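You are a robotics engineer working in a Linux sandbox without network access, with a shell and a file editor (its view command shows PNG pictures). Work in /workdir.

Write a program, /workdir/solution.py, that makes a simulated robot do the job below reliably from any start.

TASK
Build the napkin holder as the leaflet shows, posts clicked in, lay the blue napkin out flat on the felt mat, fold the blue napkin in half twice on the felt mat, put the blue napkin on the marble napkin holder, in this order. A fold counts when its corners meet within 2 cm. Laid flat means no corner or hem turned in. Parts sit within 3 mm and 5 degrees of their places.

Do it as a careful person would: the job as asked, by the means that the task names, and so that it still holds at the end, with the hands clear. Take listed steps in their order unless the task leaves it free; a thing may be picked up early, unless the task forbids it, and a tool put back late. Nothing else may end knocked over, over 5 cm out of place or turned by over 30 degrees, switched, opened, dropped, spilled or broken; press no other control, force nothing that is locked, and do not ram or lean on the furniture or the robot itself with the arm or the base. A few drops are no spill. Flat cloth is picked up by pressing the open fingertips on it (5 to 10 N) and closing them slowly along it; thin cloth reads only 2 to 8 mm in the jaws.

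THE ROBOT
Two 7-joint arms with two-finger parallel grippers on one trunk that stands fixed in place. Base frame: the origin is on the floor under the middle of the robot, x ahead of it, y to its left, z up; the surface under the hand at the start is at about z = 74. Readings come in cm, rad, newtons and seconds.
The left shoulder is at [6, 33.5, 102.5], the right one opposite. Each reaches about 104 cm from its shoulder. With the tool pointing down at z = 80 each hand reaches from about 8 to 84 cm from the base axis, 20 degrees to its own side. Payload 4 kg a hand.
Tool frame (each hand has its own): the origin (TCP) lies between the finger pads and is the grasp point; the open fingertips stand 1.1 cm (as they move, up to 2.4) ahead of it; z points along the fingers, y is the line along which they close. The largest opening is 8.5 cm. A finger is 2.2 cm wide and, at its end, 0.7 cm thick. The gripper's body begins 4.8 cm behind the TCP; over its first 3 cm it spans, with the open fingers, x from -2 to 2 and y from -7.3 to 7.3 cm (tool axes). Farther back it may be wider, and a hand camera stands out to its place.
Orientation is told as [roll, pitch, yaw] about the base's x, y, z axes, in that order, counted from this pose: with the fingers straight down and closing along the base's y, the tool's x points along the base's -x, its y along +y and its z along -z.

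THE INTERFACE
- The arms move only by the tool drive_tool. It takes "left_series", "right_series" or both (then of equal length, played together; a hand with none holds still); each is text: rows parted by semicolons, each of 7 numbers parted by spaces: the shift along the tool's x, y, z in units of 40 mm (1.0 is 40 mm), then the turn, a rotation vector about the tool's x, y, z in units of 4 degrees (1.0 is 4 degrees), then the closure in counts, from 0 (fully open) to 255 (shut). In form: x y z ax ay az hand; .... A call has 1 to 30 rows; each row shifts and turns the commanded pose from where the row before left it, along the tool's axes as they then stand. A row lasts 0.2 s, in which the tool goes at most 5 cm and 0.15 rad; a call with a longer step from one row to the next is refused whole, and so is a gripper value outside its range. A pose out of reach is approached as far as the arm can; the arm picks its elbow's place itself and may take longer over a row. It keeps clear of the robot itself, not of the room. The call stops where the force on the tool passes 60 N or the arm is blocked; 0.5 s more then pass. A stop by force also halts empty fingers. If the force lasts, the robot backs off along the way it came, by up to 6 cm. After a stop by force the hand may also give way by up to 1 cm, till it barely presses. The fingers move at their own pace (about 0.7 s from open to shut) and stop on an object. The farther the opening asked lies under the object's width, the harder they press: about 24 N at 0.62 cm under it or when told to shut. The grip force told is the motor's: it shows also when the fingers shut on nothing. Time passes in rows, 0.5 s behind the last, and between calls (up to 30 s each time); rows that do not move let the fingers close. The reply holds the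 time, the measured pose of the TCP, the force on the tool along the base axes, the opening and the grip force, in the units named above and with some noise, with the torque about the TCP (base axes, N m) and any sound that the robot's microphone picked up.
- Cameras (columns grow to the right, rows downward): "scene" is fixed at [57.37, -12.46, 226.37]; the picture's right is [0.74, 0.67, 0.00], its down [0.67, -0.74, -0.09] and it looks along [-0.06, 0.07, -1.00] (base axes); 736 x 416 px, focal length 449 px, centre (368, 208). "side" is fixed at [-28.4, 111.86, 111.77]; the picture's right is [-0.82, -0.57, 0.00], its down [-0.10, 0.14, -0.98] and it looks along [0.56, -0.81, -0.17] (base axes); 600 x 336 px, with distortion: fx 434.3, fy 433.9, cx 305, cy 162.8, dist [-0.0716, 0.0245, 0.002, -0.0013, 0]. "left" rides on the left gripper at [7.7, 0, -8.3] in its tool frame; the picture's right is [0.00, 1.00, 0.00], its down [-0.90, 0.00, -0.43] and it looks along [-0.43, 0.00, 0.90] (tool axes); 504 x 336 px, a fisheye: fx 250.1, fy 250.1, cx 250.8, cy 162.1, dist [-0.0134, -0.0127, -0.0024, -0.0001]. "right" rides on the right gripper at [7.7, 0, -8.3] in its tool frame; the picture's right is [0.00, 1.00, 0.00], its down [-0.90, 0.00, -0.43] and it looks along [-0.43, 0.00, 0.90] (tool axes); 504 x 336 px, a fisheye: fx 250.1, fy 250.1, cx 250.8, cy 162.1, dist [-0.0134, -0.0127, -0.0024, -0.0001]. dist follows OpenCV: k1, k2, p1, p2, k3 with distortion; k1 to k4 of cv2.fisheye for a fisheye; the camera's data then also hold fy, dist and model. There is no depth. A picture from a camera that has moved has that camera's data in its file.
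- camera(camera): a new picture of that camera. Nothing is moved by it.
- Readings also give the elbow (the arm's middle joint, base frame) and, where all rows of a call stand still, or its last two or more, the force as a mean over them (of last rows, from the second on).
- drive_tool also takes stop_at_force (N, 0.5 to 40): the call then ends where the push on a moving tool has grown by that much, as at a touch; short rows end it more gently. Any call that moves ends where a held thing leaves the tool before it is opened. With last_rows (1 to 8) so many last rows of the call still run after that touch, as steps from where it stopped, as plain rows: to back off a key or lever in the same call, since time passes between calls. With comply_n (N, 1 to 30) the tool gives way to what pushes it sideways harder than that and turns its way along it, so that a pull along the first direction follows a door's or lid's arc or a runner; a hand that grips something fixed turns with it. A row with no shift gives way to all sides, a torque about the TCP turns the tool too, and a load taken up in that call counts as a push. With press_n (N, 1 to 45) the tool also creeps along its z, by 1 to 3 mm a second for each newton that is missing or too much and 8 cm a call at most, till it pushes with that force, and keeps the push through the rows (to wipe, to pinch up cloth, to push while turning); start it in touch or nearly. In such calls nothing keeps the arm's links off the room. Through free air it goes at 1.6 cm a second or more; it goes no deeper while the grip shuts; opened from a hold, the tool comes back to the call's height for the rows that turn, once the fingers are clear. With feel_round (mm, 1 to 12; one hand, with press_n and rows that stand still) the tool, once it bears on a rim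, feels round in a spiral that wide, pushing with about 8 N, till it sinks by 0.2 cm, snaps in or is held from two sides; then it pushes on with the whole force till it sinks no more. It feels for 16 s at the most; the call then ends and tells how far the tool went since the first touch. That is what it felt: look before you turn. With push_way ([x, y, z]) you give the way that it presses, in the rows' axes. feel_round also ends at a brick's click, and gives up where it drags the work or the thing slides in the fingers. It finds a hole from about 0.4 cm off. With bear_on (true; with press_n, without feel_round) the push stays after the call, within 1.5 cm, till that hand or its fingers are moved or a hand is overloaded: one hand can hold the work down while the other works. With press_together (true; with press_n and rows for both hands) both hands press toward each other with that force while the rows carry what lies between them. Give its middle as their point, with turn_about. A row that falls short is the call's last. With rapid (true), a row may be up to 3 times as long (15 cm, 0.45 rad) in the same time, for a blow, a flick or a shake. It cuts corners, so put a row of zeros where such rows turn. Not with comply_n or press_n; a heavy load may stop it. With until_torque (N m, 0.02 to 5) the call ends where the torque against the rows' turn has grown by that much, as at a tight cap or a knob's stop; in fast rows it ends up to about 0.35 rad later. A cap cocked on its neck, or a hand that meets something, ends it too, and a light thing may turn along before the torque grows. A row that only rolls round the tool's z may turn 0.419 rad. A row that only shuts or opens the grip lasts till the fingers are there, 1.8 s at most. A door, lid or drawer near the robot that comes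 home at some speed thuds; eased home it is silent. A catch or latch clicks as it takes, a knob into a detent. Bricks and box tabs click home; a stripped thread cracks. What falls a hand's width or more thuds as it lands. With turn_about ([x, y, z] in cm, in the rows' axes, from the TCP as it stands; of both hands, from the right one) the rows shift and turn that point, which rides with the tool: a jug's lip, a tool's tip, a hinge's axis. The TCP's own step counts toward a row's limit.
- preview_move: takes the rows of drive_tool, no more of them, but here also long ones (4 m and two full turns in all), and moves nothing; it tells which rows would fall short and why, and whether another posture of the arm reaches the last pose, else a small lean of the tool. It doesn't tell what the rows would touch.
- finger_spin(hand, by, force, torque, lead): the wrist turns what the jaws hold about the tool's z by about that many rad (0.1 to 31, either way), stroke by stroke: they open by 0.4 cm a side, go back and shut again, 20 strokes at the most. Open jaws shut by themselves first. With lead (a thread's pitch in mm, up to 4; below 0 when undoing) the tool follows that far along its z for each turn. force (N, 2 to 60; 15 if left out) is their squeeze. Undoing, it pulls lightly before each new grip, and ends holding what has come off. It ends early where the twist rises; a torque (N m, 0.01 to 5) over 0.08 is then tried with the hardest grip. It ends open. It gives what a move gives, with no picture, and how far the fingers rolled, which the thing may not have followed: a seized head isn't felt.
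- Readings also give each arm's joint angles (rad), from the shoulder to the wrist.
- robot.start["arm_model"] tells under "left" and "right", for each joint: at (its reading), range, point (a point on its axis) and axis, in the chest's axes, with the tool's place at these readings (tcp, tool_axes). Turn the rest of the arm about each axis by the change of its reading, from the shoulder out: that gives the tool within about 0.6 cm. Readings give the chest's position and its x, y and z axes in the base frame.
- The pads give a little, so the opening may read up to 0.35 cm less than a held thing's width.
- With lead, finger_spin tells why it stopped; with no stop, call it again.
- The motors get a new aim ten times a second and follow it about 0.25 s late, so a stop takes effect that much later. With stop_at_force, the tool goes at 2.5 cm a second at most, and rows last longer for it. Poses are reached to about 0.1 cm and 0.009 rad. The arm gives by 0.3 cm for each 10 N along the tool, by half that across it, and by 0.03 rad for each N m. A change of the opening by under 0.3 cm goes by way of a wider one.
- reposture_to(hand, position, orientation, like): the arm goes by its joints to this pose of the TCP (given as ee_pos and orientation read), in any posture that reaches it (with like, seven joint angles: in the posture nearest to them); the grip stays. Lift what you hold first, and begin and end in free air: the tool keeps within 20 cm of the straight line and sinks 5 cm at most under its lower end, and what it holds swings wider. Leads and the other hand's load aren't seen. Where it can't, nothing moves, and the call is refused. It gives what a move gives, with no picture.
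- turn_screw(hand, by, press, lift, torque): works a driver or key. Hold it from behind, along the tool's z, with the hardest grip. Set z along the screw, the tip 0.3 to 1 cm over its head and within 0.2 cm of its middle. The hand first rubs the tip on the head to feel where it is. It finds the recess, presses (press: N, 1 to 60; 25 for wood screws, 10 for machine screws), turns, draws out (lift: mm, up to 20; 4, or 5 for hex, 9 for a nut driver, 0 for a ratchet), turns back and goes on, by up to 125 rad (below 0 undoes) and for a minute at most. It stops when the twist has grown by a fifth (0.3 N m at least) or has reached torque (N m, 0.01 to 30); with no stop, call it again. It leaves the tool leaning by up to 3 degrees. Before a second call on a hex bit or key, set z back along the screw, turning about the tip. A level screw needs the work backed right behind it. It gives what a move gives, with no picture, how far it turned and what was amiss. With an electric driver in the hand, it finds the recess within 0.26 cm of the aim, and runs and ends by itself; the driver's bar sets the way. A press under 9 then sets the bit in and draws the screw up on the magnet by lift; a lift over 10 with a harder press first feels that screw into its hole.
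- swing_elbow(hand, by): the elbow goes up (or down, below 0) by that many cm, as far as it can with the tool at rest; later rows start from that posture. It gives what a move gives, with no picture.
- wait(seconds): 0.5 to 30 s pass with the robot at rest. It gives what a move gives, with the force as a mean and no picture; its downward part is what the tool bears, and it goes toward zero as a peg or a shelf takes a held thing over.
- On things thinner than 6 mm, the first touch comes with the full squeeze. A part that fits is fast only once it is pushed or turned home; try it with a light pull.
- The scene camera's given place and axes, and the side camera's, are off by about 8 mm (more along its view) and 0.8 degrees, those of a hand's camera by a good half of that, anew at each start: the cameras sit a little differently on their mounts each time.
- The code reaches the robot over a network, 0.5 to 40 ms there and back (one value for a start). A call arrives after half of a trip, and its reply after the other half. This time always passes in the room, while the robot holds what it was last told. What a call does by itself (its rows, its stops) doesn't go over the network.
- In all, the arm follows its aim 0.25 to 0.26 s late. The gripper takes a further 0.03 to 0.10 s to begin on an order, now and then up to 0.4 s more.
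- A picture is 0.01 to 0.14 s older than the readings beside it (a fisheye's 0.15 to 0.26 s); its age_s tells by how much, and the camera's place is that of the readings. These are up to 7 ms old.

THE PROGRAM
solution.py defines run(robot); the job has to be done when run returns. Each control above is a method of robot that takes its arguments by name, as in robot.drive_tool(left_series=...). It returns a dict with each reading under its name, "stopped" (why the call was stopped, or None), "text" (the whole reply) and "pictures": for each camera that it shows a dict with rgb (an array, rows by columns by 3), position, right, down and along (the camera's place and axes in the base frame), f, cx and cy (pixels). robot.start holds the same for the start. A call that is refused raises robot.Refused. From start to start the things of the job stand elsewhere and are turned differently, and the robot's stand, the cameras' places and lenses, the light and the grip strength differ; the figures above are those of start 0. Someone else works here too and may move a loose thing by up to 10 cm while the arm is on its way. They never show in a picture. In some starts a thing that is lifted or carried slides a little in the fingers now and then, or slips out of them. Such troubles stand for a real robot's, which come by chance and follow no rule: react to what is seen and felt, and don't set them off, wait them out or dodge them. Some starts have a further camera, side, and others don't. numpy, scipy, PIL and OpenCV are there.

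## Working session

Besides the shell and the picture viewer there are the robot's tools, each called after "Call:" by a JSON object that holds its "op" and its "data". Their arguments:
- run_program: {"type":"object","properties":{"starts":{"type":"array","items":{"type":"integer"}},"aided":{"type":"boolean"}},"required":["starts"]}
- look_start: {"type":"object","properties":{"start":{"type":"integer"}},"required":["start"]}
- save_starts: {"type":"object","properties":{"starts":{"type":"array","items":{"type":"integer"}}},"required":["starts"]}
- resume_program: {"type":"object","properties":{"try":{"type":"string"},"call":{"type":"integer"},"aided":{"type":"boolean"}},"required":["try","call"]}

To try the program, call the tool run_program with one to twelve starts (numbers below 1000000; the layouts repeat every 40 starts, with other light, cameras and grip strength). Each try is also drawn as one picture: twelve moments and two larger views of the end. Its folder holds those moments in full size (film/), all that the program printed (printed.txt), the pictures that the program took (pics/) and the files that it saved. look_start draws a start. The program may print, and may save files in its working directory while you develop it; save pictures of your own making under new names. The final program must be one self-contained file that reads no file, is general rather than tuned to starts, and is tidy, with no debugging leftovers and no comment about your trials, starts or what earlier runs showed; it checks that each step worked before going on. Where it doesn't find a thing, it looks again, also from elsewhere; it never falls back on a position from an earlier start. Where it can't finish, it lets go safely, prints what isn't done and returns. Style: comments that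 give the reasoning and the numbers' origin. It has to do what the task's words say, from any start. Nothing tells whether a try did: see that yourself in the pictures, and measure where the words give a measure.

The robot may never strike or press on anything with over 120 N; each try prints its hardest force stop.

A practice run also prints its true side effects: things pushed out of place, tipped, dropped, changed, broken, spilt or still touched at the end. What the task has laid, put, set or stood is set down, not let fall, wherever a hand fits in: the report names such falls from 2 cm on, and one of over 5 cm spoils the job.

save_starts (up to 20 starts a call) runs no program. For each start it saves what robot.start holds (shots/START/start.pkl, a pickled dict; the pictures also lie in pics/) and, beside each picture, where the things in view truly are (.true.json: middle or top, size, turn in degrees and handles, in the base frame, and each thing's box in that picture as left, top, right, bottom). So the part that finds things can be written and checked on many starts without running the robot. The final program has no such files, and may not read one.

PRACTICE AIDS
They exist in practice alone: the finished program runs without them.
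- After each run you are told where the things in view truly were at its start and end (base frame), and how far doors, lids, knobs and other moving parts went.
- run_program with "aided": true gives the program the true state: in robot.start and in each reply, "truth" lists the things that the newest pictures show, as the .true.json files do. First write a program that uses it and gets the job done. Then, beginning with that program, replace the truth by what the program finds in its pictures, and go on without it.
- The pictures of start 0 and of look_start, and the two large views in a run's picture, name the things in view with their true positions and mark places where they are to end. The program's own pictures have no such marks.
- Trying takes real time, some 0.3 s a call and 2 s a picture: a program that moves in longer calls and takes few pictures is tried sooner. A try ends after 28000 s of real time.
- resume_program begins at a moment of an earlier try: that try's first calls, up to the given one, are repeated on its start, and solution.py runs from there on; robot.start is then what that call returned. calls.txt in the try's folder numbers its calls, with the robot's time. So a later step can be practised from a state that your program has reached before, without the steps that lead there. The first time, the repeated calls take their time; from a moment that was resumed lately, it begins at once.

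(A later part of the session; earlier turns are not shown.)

View /workdir/runs/047_start3/film.png

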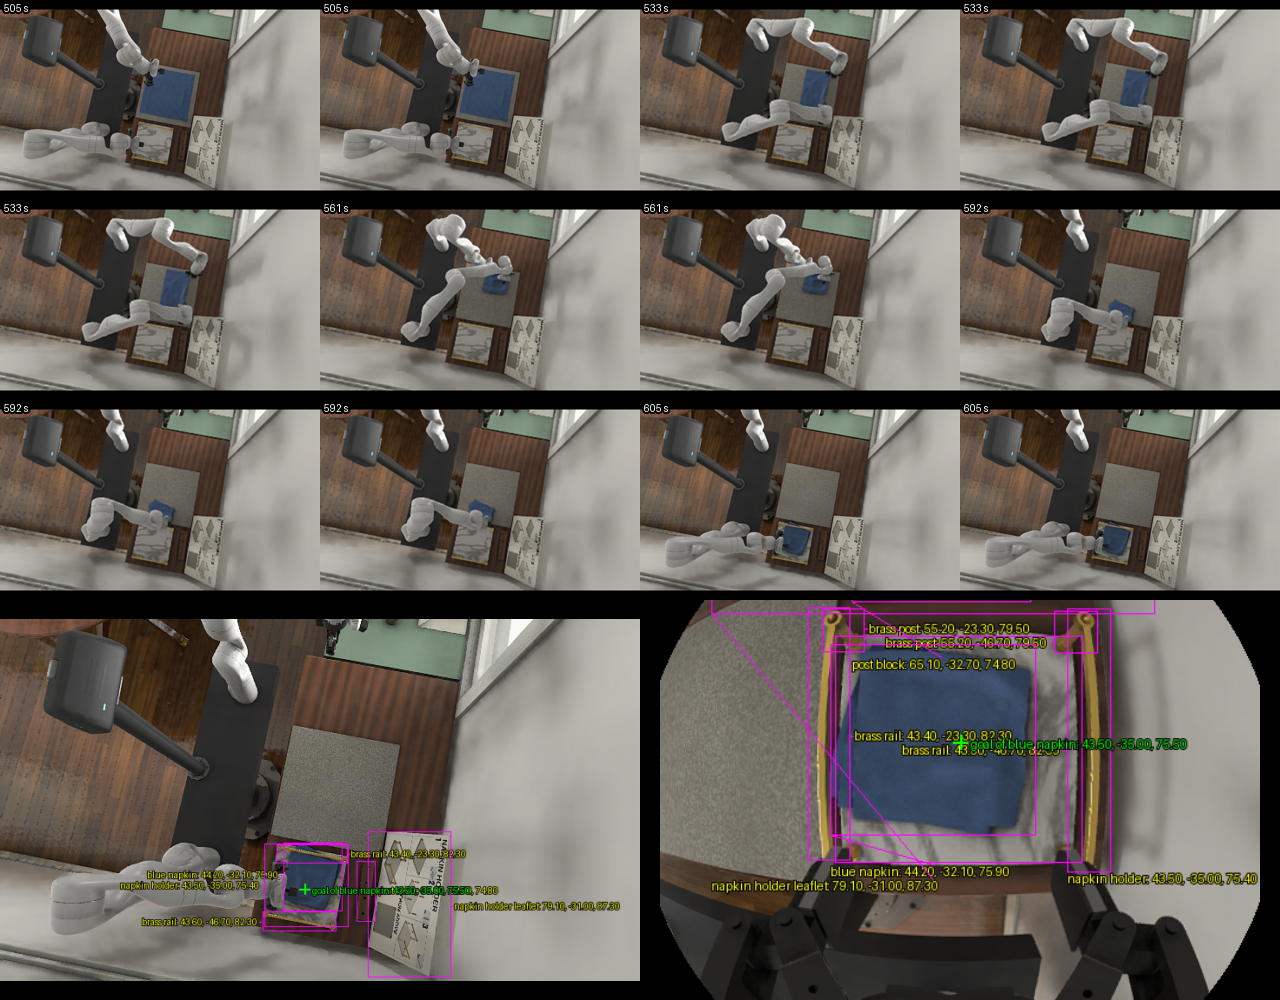

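```bash
cd /workdir && ls runs | tr '\n' ' '; for f in c21 c22 c23 c24 c25 c26; do echo "--- $f"; cat dev/$f.py | cut -c1-230; done
```

```text
003_start0 004_start0 005_start0 005_start17 005_start3 005_start9 006_start0 006_start17 007_start0 007_start1 007_start11 007_start13 007_start17 007_start19 007_start20 007_start23 007_start3 007_start5 007_start6 007_start7 008_start0 008_start1 008_start13 008_start6 009_start1 010_start1 011_start1 012_start1 013_start1 014_start1 015_start1 016_start1 017_start1 018_start1 019_start1 020_start1 021_start1 022_start1 023_start1 024_start1 025_start1 026_start1 027_start1 028_start1 029_start1 030_start1 031_start1 032_start1 033_start1 034_start1 035_start1 036_start1 037_start1 038_start1 039_start1 040_start1 041_start1 041_start19 041_start6 042_start1 042_start13 042_start20 043_start0 043_start20 043_start3 043_start6 044_start6 045_start0 045_start1 045_start11 045_start12 045_start17 045_start21 045_start3 045_start5 045_start7 045_start9 046_start3 047_start3 --- c21
def main(robot):
    A=Arms(robot); L,R='left','right'; D=DEG
    A.grip[R]=255
    look(robot,'x','scene'); mx,my,_=robot.things('felt mat')[0]['top']
    C=rep(robot,'begin')
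    o=np.argsort(C[:,1]); a=C[o[:2],:2].mean(0); b=C[o[2:],:2].mean(0)
    u=unit(b-a); w=-left_of(u); sd=heading(w); u3=at(u,0); w3=at(w,0)
    p=tip(A,R); V=A.aim[R][1]
    V2=tilt(V,w,-15*D)
    A.go(R,*tips(p+UP*0.6,V2),speed=8)
    op=4.0; deep=2.8
    LL=tilt(tool(sd,20*D),u,-3*D)
    c=a+w*1.6+u*(deep-op/2)
    A.go(L,*tips(at(c,82),LL,grip_for(op))); A.go(L,*tips(at(c,75.8),LL),speed=10)
    A.go(L,*tips(at(c,73.8),LL),speed=3,stop_at_force=2)
    A.go(L,rest=3,press_n=5,bear_on=True); look(robot,'down',L); look(robot,'down',R); rep(robot,'down')
    pin=at(a+w*1.6+u*deep,74.6); r=norm(pin-p)
    for s,z in ((-1,4),(1,6),(3,7),(5,7)):
        q=pin+u3*s+UP*z+w3*math.sqrt(r*r-s*s-z*z)
        A.go(R,*tips(q,V2),speed=8,rest=2); look(robot,'s%d'%s,L); look(robot,'s%d'%s,R); rep(robot,'s%d'%s); note('AT',robot.n,A.force(L))
    q=A.position(L)
    A.aim[L]=(q,A.aim[L][1])
    A.play({L:[(q+u3*k*op/2+UP*0.25*min(1,2*k),LL,grip_for(op*(1-k))) for k in np.r_[np.linspace(0,1,8)[1:],1,1]]})
    look(robot,'shut',L); look(robot,'shut',R); rep(robot,'shut')
    A.move({L:tips(pin+u3*5+UP*7,tool(sd,20*D)),R:tips(pin+u3*5+UP*7+w3*(r-0.5),V2)},speed=8,rest=2)
    look(robot,'up',L); look(robot,'up',R); rep(robot,'up')
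--- c22
def main(robot):
    A=Arms(robot); L,R='left','right'; D=DEG
    A.grip[R]=255
    look(robot,'x','scene'); mx,my,_=robot.things('felt mat')[0]['top']
    C=rep(robot,'begin')
    o=np.argsort(C[:,1]); a=C[o[:2],:2].mean(0); b=C[o[2:],:2].mean(0)
    u=unit(b-a); w=-left_of(u); sd=heading(w); u3=at(u,0); w3=at(w,0)
    p=tip(A,R); V=A.aim[R][1]
    A.go(L,*tips(at(a+(-5,3),82),tool(sd,35*D),0))
    for s,z,dx in ((2,4,0),(4,6,0),(6,7.5,0),(8,9,0),(10,10,0),(12,10,0),(14,9,0)):
        A.go(R,*tips(p+u3*s+UP*z+w3*dx,tilt(tilt(V,u,-min(z*5,40)*D),w,-10*D)),speed=8,rest=2); look(robot,'s%d'%s,L); look(robot,'s%d'%s,R); rep(robot,'s%d'%s); note('AT',robot.n)
--- c23
def main(robot):
    A=Arms(robot); L,R='left','right'; D=DEG
    A.grip[R]=255
    look(robot,'x','scene'); mx,my,_=robot.things('felt mat')[0]['top']
    C=rep(robot,'begin')
    o=np.argsort(C[:,1]); a=C[o[:2],:2].mean(0); b=C[o[2:],:2].mean(0)
    u=unit(b-a); w=-left_of(u); sd=heading(w); u3=at(u,0); w3=at(w,0)
    p=tip(A,R); V=A.aim[R][1]
    V2=tilt(V,w,-10*D)
    A.go(R,*tips(p+UP*0.6,V2),speed=8)
    op=4.0; deep=2.6
    L0=tool(sd,20*D); LL=tilt(L0,u,-3*D)
    c=a+w*1.6+u*(deep-op/2)
    A.go(L,*tips(at(c,82),LL,grip_for(op))); A.go(L,*tips(at(c,75.8),LL),speed=10)
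    A.go(L,*tips(at(c,73.8),LL),speed=3,stop_at_force=2)
    A.go(L,rest=3,press_n=5,bear_on=True)
    pin=at(a+w*1.6+u*deep,74.6); r=norm(pin-p)
    def arc(s,z): return pin+u3*s+UP*z+w3*math.sqrt(r*r-s*s-z*z)
    def half(k): return tilt(tool(sd+(90-180*k)*D),w,-10*D*(1-k))
    A.move([{R:tips(arc(s,z),half(k))} for s,z,k in ((-1,4,0),(2,7,.2),(5,8,.4))],speed=8,rest=2)
    look(robot,'s',L); look(robot,'s',R); rep(robot,'s'); note(A.force(L),A.force(R))
    A.go(R,*tips(arc(8,7),half(.5)),speed=8,rest=2)
    look(robot,'s',L); look(robot,'s',R); rep(robot,'s'); note(A.force(L),A.force(R))
    q=A.position(L)
    A.aim[L]=(q,A.aim[L][1])
    A.play({L:[(q+u3*k*op/2+UP*0.25*min(1,2*k),LL,grip_for(op*(1-k))) for k in np.r_[np.linspace(0,1,8)[1:],1,1]]})
    look(robot,'shut',L); look(robot,'shut',R); rep(robot,'shut')
    P={L:pin[:2],R:p[:2]}; span=(b-a)@u
    Q={h:P[h]+u*(span-2*((P[h]-a)@u)) for h in HANDS}
    W=[{L:tips(at(P[L]+(Q[L]-P[L])*k,74.6+z),L0),R:tips(at(P[R]+(Q[R]-P[R])*k,74.6+z*1.05),half(t))} for k,z,t in ((.25,8,.5),(.5,10,.65),(.75,5,.9),(.92,1.7,1),(1,.9,1))]
    A.move(W[:2],speed=10,rest=2)
    for h in HANDS: look(robot,'mid2',h)
    rep(robot,'mid')
    A.move(W[2:],speed=10,rest=2)
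    for h in HANDS: look(robot,'down2',h)
    rep(robot,'down2'); note('DOWN AT',robot.n)
    A.play({L:[(A.aim[L][0]+u3*k*1.5,A.aim[L][1],grip_for(3*min(k,1))) for k in (.33,.66,1,1.33,1.66,2,2.4,2.8)]})
    let_go(A,[R],w)
    A.move({h:(A.aim[h][0]+UP*6,None) for h in HANDS},rest=2)
    for h in HANDS: look(robot,'up2',h)
    A.go(L,[35,40,100],tool(0))
    A.go(R,[mx-20,my+7,90],tool(0,20*D),0,rest=2); look(robot,'f2',R)
    C=rep(robot,'f2'); note('F2 AT',robot.n)
--- c24
def main(robot):
    A=Arms(robot); L,R='left','right'; D=DEG
    look(robot,'x','scene'); mx,my,_=robot.things('felt mat')[0]['top']
    C=rep(robot,'begin')
    u=np.array([0,1.]); u3=at(u,0); S=np.array([53.0,-2.6])
    a,gap=2.8,0.8; op=a+gap
    ax=tilt(tool(0),u,3*D)
    c=S+u*(a-op/2)
    A.go(R,*tips(at(c,80),ax,grip_for(op)),rest=2)
    A.go(R,*tips(at(c,75.6),ax),speed=10); A.go(R,*tips(at(c,73.6),ax),speed=3,stop_at_force=3)
    ks=np.r_[0,0,np.linspace(0,1,9)[1:],1]
    A.play({R:[(A.aim[R][0]+u3*k*op/2*0.95,A.aim[R][1],grip_for(op*(1-k))) for k in ks]},press_n=5)
    A.go(R,A.position(R)+UP*0.3,rest=2); p=tip(A,R); look(robot,'held',R); rep(robot,'held')
    for s,z in ((-5,1),(-10,1),(-17,1)):
        A.go(R,*tips(p+u3*s+UP*z,tool(0)),speed=6,rest=2); look(robot,'s%d'%s,R); rep(robot,'s')
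    note('AT',robot.n)
    A.shift(R,-UP*0.7)
    let_go(A,[R],-u); A.shift(R,UP*6,rest=2)
    A.go(R,[mx-20,my-7,90],tool(0,20*D),0,rest=2); look(robot,'end',R)
    C=rep(robot,'end')
--- c25
def main(robot):
    A=Arms(robot); H='right'
    look(robot,'x','scene')
    hx,hy,_=robot.things('marble napkin holder')[0]['top']; mx,my,_=robot.things('felt mat')[0]['top']
    A.go(H,[50,-25,100],tool(60*DEG))
    G=tool(125*DEG,-15*DEG)
    socks=[(-11.75,-11.75),(-11.75,11.75),(11.75,11.75),(11.75,-11.75)]
    posts=[(78.1,-34.2),(78.0,-39.7),(77.9,-45.2),(77.9,-50.7)]
    for c,s in zip(posts,socks):
        sd=60 if s[0]<0 else 125
        s=np.array(s)+(hx,hy)
        A.go(H,at(c,90),G,grip_for(3.0))
        A.settle(H,at(c,85),G)
        A.go(H,at(c,78.8),G,speed=8)
        A.go(H,grip=255,rest=1)
        A.shift(H,UP*12,speed=8)
        S=tool(sd*DEG,-15*DEG)
        A.go(H,at(s,91),S)
        A.settle(H,at(s,85),S)
        A.go(H,at(s,79.3),S,speed=3,stop_at_force=12); note('snap',A.heard('snap'))
        A.go(H,grip=grip_for(3.0),rest=1); A.shift(H,UP*11)
    A.go(H,[hx-5,hy,100],tool(0,20*DEG))
    for side in (-1,1):
        look(robot,'x',H)
        r=sorted([t for t in robot.things('brass rail') if t['centre'][2]<77],key=lambda t:t['centre'][1])[0]
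        a=wrap(r['yaw']*DEG,math.pi); c=np.array(r['centre'][:2])+way(a)*3.2
        A.go(H,at(c,90),tool(a),grip_for(3.0))
        A.settle(H,at(c,80),tool(a))
        A.go(H,at(c,78.15),speed=6); A.go(H,grip=255,rest=1)
        A.shift(H,UP*12,speed=10)
        g=np.array([hx+3.2,hy+side*11.75])
        A.go(H,at(g,89),tool(0)); A.settle(H,at(g,86.4),tool(0))
        A.shift(H,-UP*2.6,speed=2,stop_at_force=10)
        A.go(H,grip=grip_for(3.0),rest=1); A.shift(H,UP*8)
        A.go(H,[hx-5,hy,100],tool(0,20*DEG))
    A.go(H,[hx-12,hy+15,100],tool(0,20*DEG),0,rest=2); look(robot,'done',H); look(robot,'x','scene')
    for t in robot.things('brass rail')+robot.things('brass post'): note(t['name'],t['centre'],t['tilt'])
    note('AT',robot.n)
--- c26
def spine_grip(A,S,u,a=2.8,gap=0.8):
    R='right'; op=a+gap; u3=at(u,0)
    ax=tilt(tool(heading(u)-90*DEG),u,3*DEG)
    c=S+u*(a-op/2)
    A.go(R,*tips(at(c,80),ax,grip_for(op)),rest=2)
    A.go(R,*tips(at(c,75.6),ax),speed=10); A.go(R,*tips(at(c,73.6),ax),speed=3,stop_at_force=3)
    ks=np.r_[0,0,np.linspace(0,1,9)[1:],1]
    A.play({R:[(A.aim[R][0]+u3*k*op/2*0.95,A.aim[R][1],grip_for(op*(1-k))) for k in ks]},press_n=5)
    A.go(R,A.position(R)+UP*0.3,rest=2)
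def main(robot):
    A=Arms(robot); L,R='left','right'; D=DEG
    look(robot,'x','scene'); mx,my,_=robot.things('felt mat')[0]['top']; hx,hy,_=robot.things('marble napkin holder')[0]['top']
    C=rep(robot,'begin')
    A.go(L,[32,-8,97],tool(-40*D,35*D),0)
    u=np.array([0,1.]); S=np.array([53.4,-2.6])
    A.go(R,[45,-25,100],tool(0)); A.go(L,[30,25,97],tool(-40*D,35*D),0)
    spine_grip(A,S,u); p=tip(A,R); look(robot,'held',R); rep(robot,'held')
    T=tool(0)
    A.move([{R:tips(np.array(q),T)} for q in ((hx-3,p[1]-4,75.6),(hx,p[1]-10,75.6),(hx,hy+23,75.6))],speed=6,rest=2); look(robot,'dragged',R); rep(robot,'dragged')
    note('AT',robot.n)
    def ln(a): return tilt(T,-u,a*D)
    for y,z,a in ((15,84,0),(7,84,0),(1,83,0),(-4,80,10),(-7,76.3,22)):
        A.go(R,*tips(np.array([hx,hy+y,z]),ln(a)),speed=6,rest=2); look(robot,'y%d'%y,R); rep(robot,'y%d'%y)
    A.go(R,grip=grip_for(2.0),rest=2); look(robot,'open',R); rep(robot,'open')
    A.shift(R,np.array([0,3,9.]),speed=8)
    A.go(R,[hx-14,hy,95],tool(0,20*D),0,rest=2); look(robot,'end',R)
    C=rep(robot,'end')
```

```bash
cd /workdir && for d in 037 038 039 040; do echo == $d; grep -E "^## |press_n|o0\.[0-9]+/" runs/${d}_start1/log.txt | grep -v LOOK | cut -c1-190 | head -32; done | head -120
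```

```text
== 037
## STATE begin [[44.3, 15.4, 74.7], [45.9, 15.8, 75.0], [45.5, 14.9, 74.9], [44.4, 14.9, 74.6]] 0.26 top 76.00 edges [0.52, 1.68, 0.99, 1.14]
6 344.2 (12) drive {'press_n': 5} | R [53.53, -1.25, 76.77] [-2.3, 0.0, 180.0] F[-0.7, -0.8, 4.7] o4.57/1 e-13,129 q0.2,-0.2,0.8,-0.4 
8 345.9 (21) drive {'press_n': 5} | R [53.58, -0.04, 77.08] [-2.3, -0.2, -179.9] F[-0.9, -1.2, 5.8] o1.70/1 e-13,128 q0.2,-0.2,0.9,-0.4 
## STATE k [[44.3, 15.3, 74.7], [45.8, 15.7, 75.0], [45.5, 14.7, 74.9], [44.4, 14.9, 74.6]] 0.25 top 76.80 edges [0.42, 1.58, 1.05, 1.16]
10 348.2 (36) drive {'press_n': 5} | R [53.57, 0.84, 77.13] [-2.1, 0.0, 179.8] F[0.5, -2.4, 4.9] o0.28/30 e-12,128 q0.2,-0.2,0.9,-0.5 
## STATE k [[44.3, 15.3, 74.7], [45.8, 15.7, 75.0], [45.4, 14.6, 74.9], [44.4, 14.9, 74.6]] 0.24 top 77.00 edges [0.42, 1.58, 1.17, 1.09]
12 349.4 (42) drive  | R [53.52, 0.86, 77.36] [-2.1, -0.1, 179.8] F[0.5, 0.2, 0.9] o0.28/30 e-12,128 q0.2,-0.2,0.9,-0.5 
14 355.5 (78) drive  | R [53.46, 9.06, 97.17] [0.0, -0.1, -179.7] F[0.2, -0.6, 0.2] o0.28/30 e-10,130 q0.2,-0.2,1.5,-0.6 
## STATE up [[43.9, 9.0, 79.0], [46.2, 10.0, 79.0], [46.6, 10.8, 80.6], [47.5, 4.7, 78.0]] 0.08 top 96.90 edges [5.7, 2.51, 1.83, 6.69]
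18 361.8 (109) drive  | R [53.48, -15.02, 77.84] [0.0, -0.1, -179.7] F[-0.8, 0.3, 0.3] o0.28/29 e-20,132 q0.2,-0.2,0.7,-0.2 
## STATE down [[43.9, 0.0, 75.2], [46.6, 0.8, 75.8], [46.6, -0.9, 76.5], [48.3, -3.3, 74.6]] 0.23 top 78.00 edges [5.53, 2.88, 1.84, 3.5]
## STATE end [[43.9, -0.1, 75.1], [46.5, 0.2, 76.1], [46.6, -1.6, 76.6], [48.2, -3.5, 74.6]] 0.24 top 77.70 edges [5.5, 2.8, 1.87, 3.19]
== 038
## STATE begin [[44.3, 15.4, 74.7], [45.9, 15.8, 75.0], [45.5, 14.9, 74.9], [44.4, 14.9, 74.6]] 0.26 top 76.00 edges [0.52, 1.68, 0.99, 1.14]
5 345.7 (18) drive {'press_n': 5} | R [53.12, -0.36, 77.1] [-3.0, -0.2, 179.8] F[0.9, -2.5, 5.9] o0.53/4 e-13,129 q0.2,-0.2,0.8,-0.4 
6 346.8 (21) drive  | R [52.99, -0.21, 77.28] [-3.0, -0.3, 179.9] F[-0.9, -0.7, 0.6] o0.24/29 e-13,129 q0.2,-0.2,0.8,-0.4 
## STATE held [[44.3, 15.4, 74.7], [45.8, 15.7, 75.0], [45.4, 14.7, 74.9], [44.4, 15.0, 74.6]] 0.24 top 77.20 edges [0.42, 1.56, 1.08, 1.09]
8 348.8 (29) drive  | R [52.81, -4.98, 78.11] [0.0, 0.1, 180.0] F[-1.1, -0.1, 0.3] o0.24/30 e-14,130 q0.2,-0.2,0.8,-0.4 
## STATE s [[44.5, 12.3, 74.9], [46.3, 11.2, 74.9], [45.9, 10.3, 74.9], [44.5, 12.3, 74.6]] 0.26 top 78.60 edges [0.3, 2.11, 0.98, 2.46]
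10 350.7 (37) drive  | R [52.81, -9.83, 78.23] [0.0, 0.1, 180.0] F[0.5, 0.2, 0.1] o0.24/30 e-17,132 q0.2,-0.2,0.8,-0.3 
## STATE s [[44.6, 7.5, 74.9], [46.4, 6.4, 74.9], [46.0, 5.4, 74.9], [44.6, 7.5, 74.6]] 0.26 top 78.80 edges [0.3, 2.11, 1.08, 2.54]
12 353.1 (46) drive  | R [53.01, -17.16, 78.21] [0.0, 0.1, 180.0] F[-0.2, 0.3, -0.2] o0.24/30 e-21,133 q0.2,-0.2,0.7,-0.2 
## STATE s [[44.8, 0.1, 74.9], [46.6, -0.9, 74.9], [46.2, -1.9, 74.9], [44.8, 0.1, 74.6]] 0.26 top 78.80 edges [0.3, 2.06, 1.08, 2.46]
## AT 13
14 353.8 (51) drive  | R [52.92, -17.22, 77.54] [0.0, 0.0, 179.9] F[0.4, -0.4, 0.2] o0.24/30 e-21,132 q0.2,-0.2,0.7,-0.2 
## STATE end [[44.6, -0.6, 74.9], [45.8, -2.6, 75.0], [45.3, -3.9, 75.0], [44.8, -0.3, 74.6]] 0.27 top 76.70 edges [0.47, 2.33, 1.39, 3.66]
== 039
## snap True
## snap True
## snap True
## snap False
68 431.1 (83) drive  | R [61.57, -44.01, 78.25] [-0.1, -0.2, 179.9] F[1.0, -0.3, 0.0] o0.80/29 e-45,129 q-0.3,0.3,0.9,0.0 
69 432.8 (85) drive  | R [61.57, -44.01, 90.19] [-0.1, 0.1, 179.8] F[0.1, 0.1, -2.2] o0.80/30 e-43,133 q-0.3,0.2,1.2,0.0 
70 433.7 (86) drive  | R [61.62, -51.81, 89.06] [-0.1, 0.1, -179.7] F[-0.2, 0.3, -2.0] o0.80/30 e-47,132 q-0.3,0.2,1.2,0.2 
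71 434.7 (87) drive  | R [61.74, -51.78, 86.52] [0.1, 0.1, -179.7] F[0.0, 0.4, -0.8] o0.80/30 e-48,131 q-0.3,0.3,1.1,0.2 
72 435.4 (88) drive  | R [61.66, -51.85, 86.5] [0.1, 0.1, -179.7] F[-0.1, -0.6, -1.7] o0.80/29 e-48,131 q-0.3,0.3,1.1,0.2 
73 436.1 (89) drive  | R [61.7, -51.71, 86.41] [0.1, 0.2, 179.8] F[0.8, 0.1, -2.2] o0.80/30 e-48,131 q-0.3,0.2,1.1,0.2 
74 436.8 (90) drive  | R [61.71, -51.72, 86.44] [0.1, 0.2, 179.8] F[-0.3, -0.7, -1.6] o0.80/29 e-48,131 q-0.3,0.2,1.1,0.2 
75 439.0 (92) drive {'stop_at_force': 10} | R [61.75, -51.7, 84.46] [0.2, -0.1, 179.9] F[-0.8, -0.2, -0.6] o0.80/29 e-48,130 q-0.3,0.3,1.1,0.2 heard: snap / stopped in row 7 (right hand): FO
83 448.1 (101) drive  | R [61.61, -35.83, 78.21] [-0.2, 0.1, -179.8] F[0.7, 0.7, 0.0] o0.81/30 e-40,129 q-0.3,0.3,0.9,-0.1 
84 449.9 (103) drive  | R [61.73, -35.97, 90.19] [-0.2, 0.1, -179.9] F[0.3, -0.6, -1.4] o0.81/30 e-40,134 q-0.3,0.2,1.1,-0.1 
85 450.8 (105) drive  | R [61.95, -28.34, 89.08] [-0.1, 0.1, -179.9] F[0.6, 0.0, -2.0] o0.81/29 e-36,133 q-0.3,0.2,1.1,-0.3 
86 451.9 (106) drive  | R [61.8, -28.15, 86.53] [-0.2, 0.1, -179.9] F[0.5, 0.2, -1.5] o0.81/30 e-36,132 q-0.3,0.2,1.1,-0.3 
87 452.6 (106) drive  | R [61.72, -28.24, 86.43] [0.1, -0.2, -179.9] F[0.4, 0.7, -1.7] o0.81/30 e-36,132 q-0.3,0.2,1.1,-0.3 
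88 454.8 (110) drive {'stop_at_force': 10} | R [61.74, -28.25, 84.43] [0.1, -0.1, -179.9] F[-0.5, 0.7, 0.2] o0.81/30 e-36,131 q-0.3,0.3,1.0,-0.3 stopped in row 7 (right hand): FORCE
## brass rail [58.6, -51.7, 82.3] 0
## brass rail [58.5, -28.3, 82.3] 0
## brass post [46.8, -51.7, 79.5] 0
## brass post [46.8, -28.3, 79.5] 0
## brass post [70.2, -28.3, 79.5] 0
## brass post [70.2, -51.7, 79.5] 0
## AT 94
== 040
## STATE begin [[44.3, 15.4, 74.7], [45.9, 15.8, 75.0], [45.5, 14.9, 74.9], [44.4, 14.9, 74.6]] 0.26 top 76.00 edges [0.52, 1.68, 0.99, 1.14]
8 480.6 (27) drive {'press_n': 5} | R [53.44, -0.07, 77.1] [-2.8, 0.0, -180.0] F[0.8, -2.5, 5.8] o0.46/3 e-21,128 q-0.4,0.3,0.9,-0.8 
9 481.7 (31) drive  | R [53.34, 0.09, 77.31] [-2.8, 0.0, 180.0] F[1.1, 0.5, 0.4] o0.22/30 e-21,128 q-0.4,0.3,0.9,-0.8 
## STATE held [[44.3, 15.3, 74.7], [45.8, 15.7, 75.0], [45.5, 14.6, 74.9], [44.4, 14.9, 74.6]] 0.24 top 78.10 edges [0.42, 1.58, 1.14, 1.18]
11 486.0 (49) drive  | R [58.46, -16.85, 77.97] [-0.3, 0.2, -179.9] F[0.2, -0.2, -0.3] o0.22/30 e-31,130 q-0.3,0.4,0.9,-0.6 
## STATE dragged [[50.0, -0.3, 74.8], [51.7, -0.3, 75.0], [51.3, -1.5, 74.9], [49.9, -0.5, 74.6]] 0.25 top 78.40 edges [0.3, 1.71, 1.27, 1.75]
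## AT 12
13 489.0 (64) drive  | R [58.51, -24.92, 86.24] [-0.1, -0.1, -179.9] F[0.0, 0.5, 0.1] o0.22/30 e-36,134 q-0.4,0.3,1.0,-0.4 
## STATE y15 [[50.7, -12.7, 74.8], [52.3, -12.6, 75.0], [51.9, -13.7, 75.1], [50.6, -12.8, 74.6]] 0.19 top 86.70 edges [0.24, 1.62, 1.17, 1.66]
15 491.4 (80) drive  | R [58.46, -32.86, 86.19] [-0.1, -0.1, -179.9] F[0.6, 0.5, 0.6] o0.22/29 e-40,134 q-0.4,0.3,1.0,-0.2 
## STATE y7 [[50.9, -21.0, 74.6], [52.2, -21.2, 74.8], [51.4, -22.5, 74.9], [50.8, -21.1, 74.6]] 0.17 top 86.90 edges [0.14, 1.33, 1.53, 1.55]
17 493.5 (94) drive  | R [58.43, -38.93, 85.16] [-0.1, -0.2, -179.9] F[0.3, -0.3, 0.0] o0.22/30 e-44,133 q-0.4,0.3,1.0,-0.1 
## STATE y1 [[50.4, -26.3, 78.0], [52.0, -25.2, 78.6], [51.0, -25.3, 80.5], [50.4, -27.1, 77.5]] 0.19 top 85.70 edges [0.94, 2.03, 2.15, 3.55]
19 495.5 (108) drive  | R [58.57, -43.61, 82.49] [10.1, 0.2, 179.9] F[0.1, -0.1, 0.8] o0.22/30 e-41,133 q-0.3,0.5,0.9,-0.2 
## STATE y-4 [[51.0, -28.3, 75.9], [52.8, -28.3, 76.1], [51.9, -29.7, 76.0], [51.0, -27.8, 75.7]] 0.23 top 83.10 edges [0.54, 1.81, 1.67, 2.12]
21 497.2 (119) drive  | R [58.54, -45.98, 78.78] [22.1, 0.1, -179.9] F[0.8, 0.2, 3.2] o0.22/30 e-36,130 q-0.1,0.7,0.8,-0.4 
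## STATE y-7 [[50.9, -30.3, 75.9], [52.7, -30.3, 76.1], [51.7, -31.7, 76.0], [50.9, -29.9, 75.7]] 0.25 top 80.20 edges [0.45, 1.81, 1.72, 1.99]
## STATE open [[50.9, -30.3, 75.9], [52.7, -30.3, 76.1], [51.7, -31.6, 76.0], [50.9, -29.9, 75.7]] 0.25 top 79.80 edges [0.45, 1.81, 1.64, 1.9]
## STATE end [[50.9, -30.3, 75.9], [52.7, -30.3, 76.1], [51.7, -31.6, 76.0], [50.9, -29.9, 75.7]] 0.26 top 78.30 edges [0.45, 1.81, 1.64, 1.9]
```

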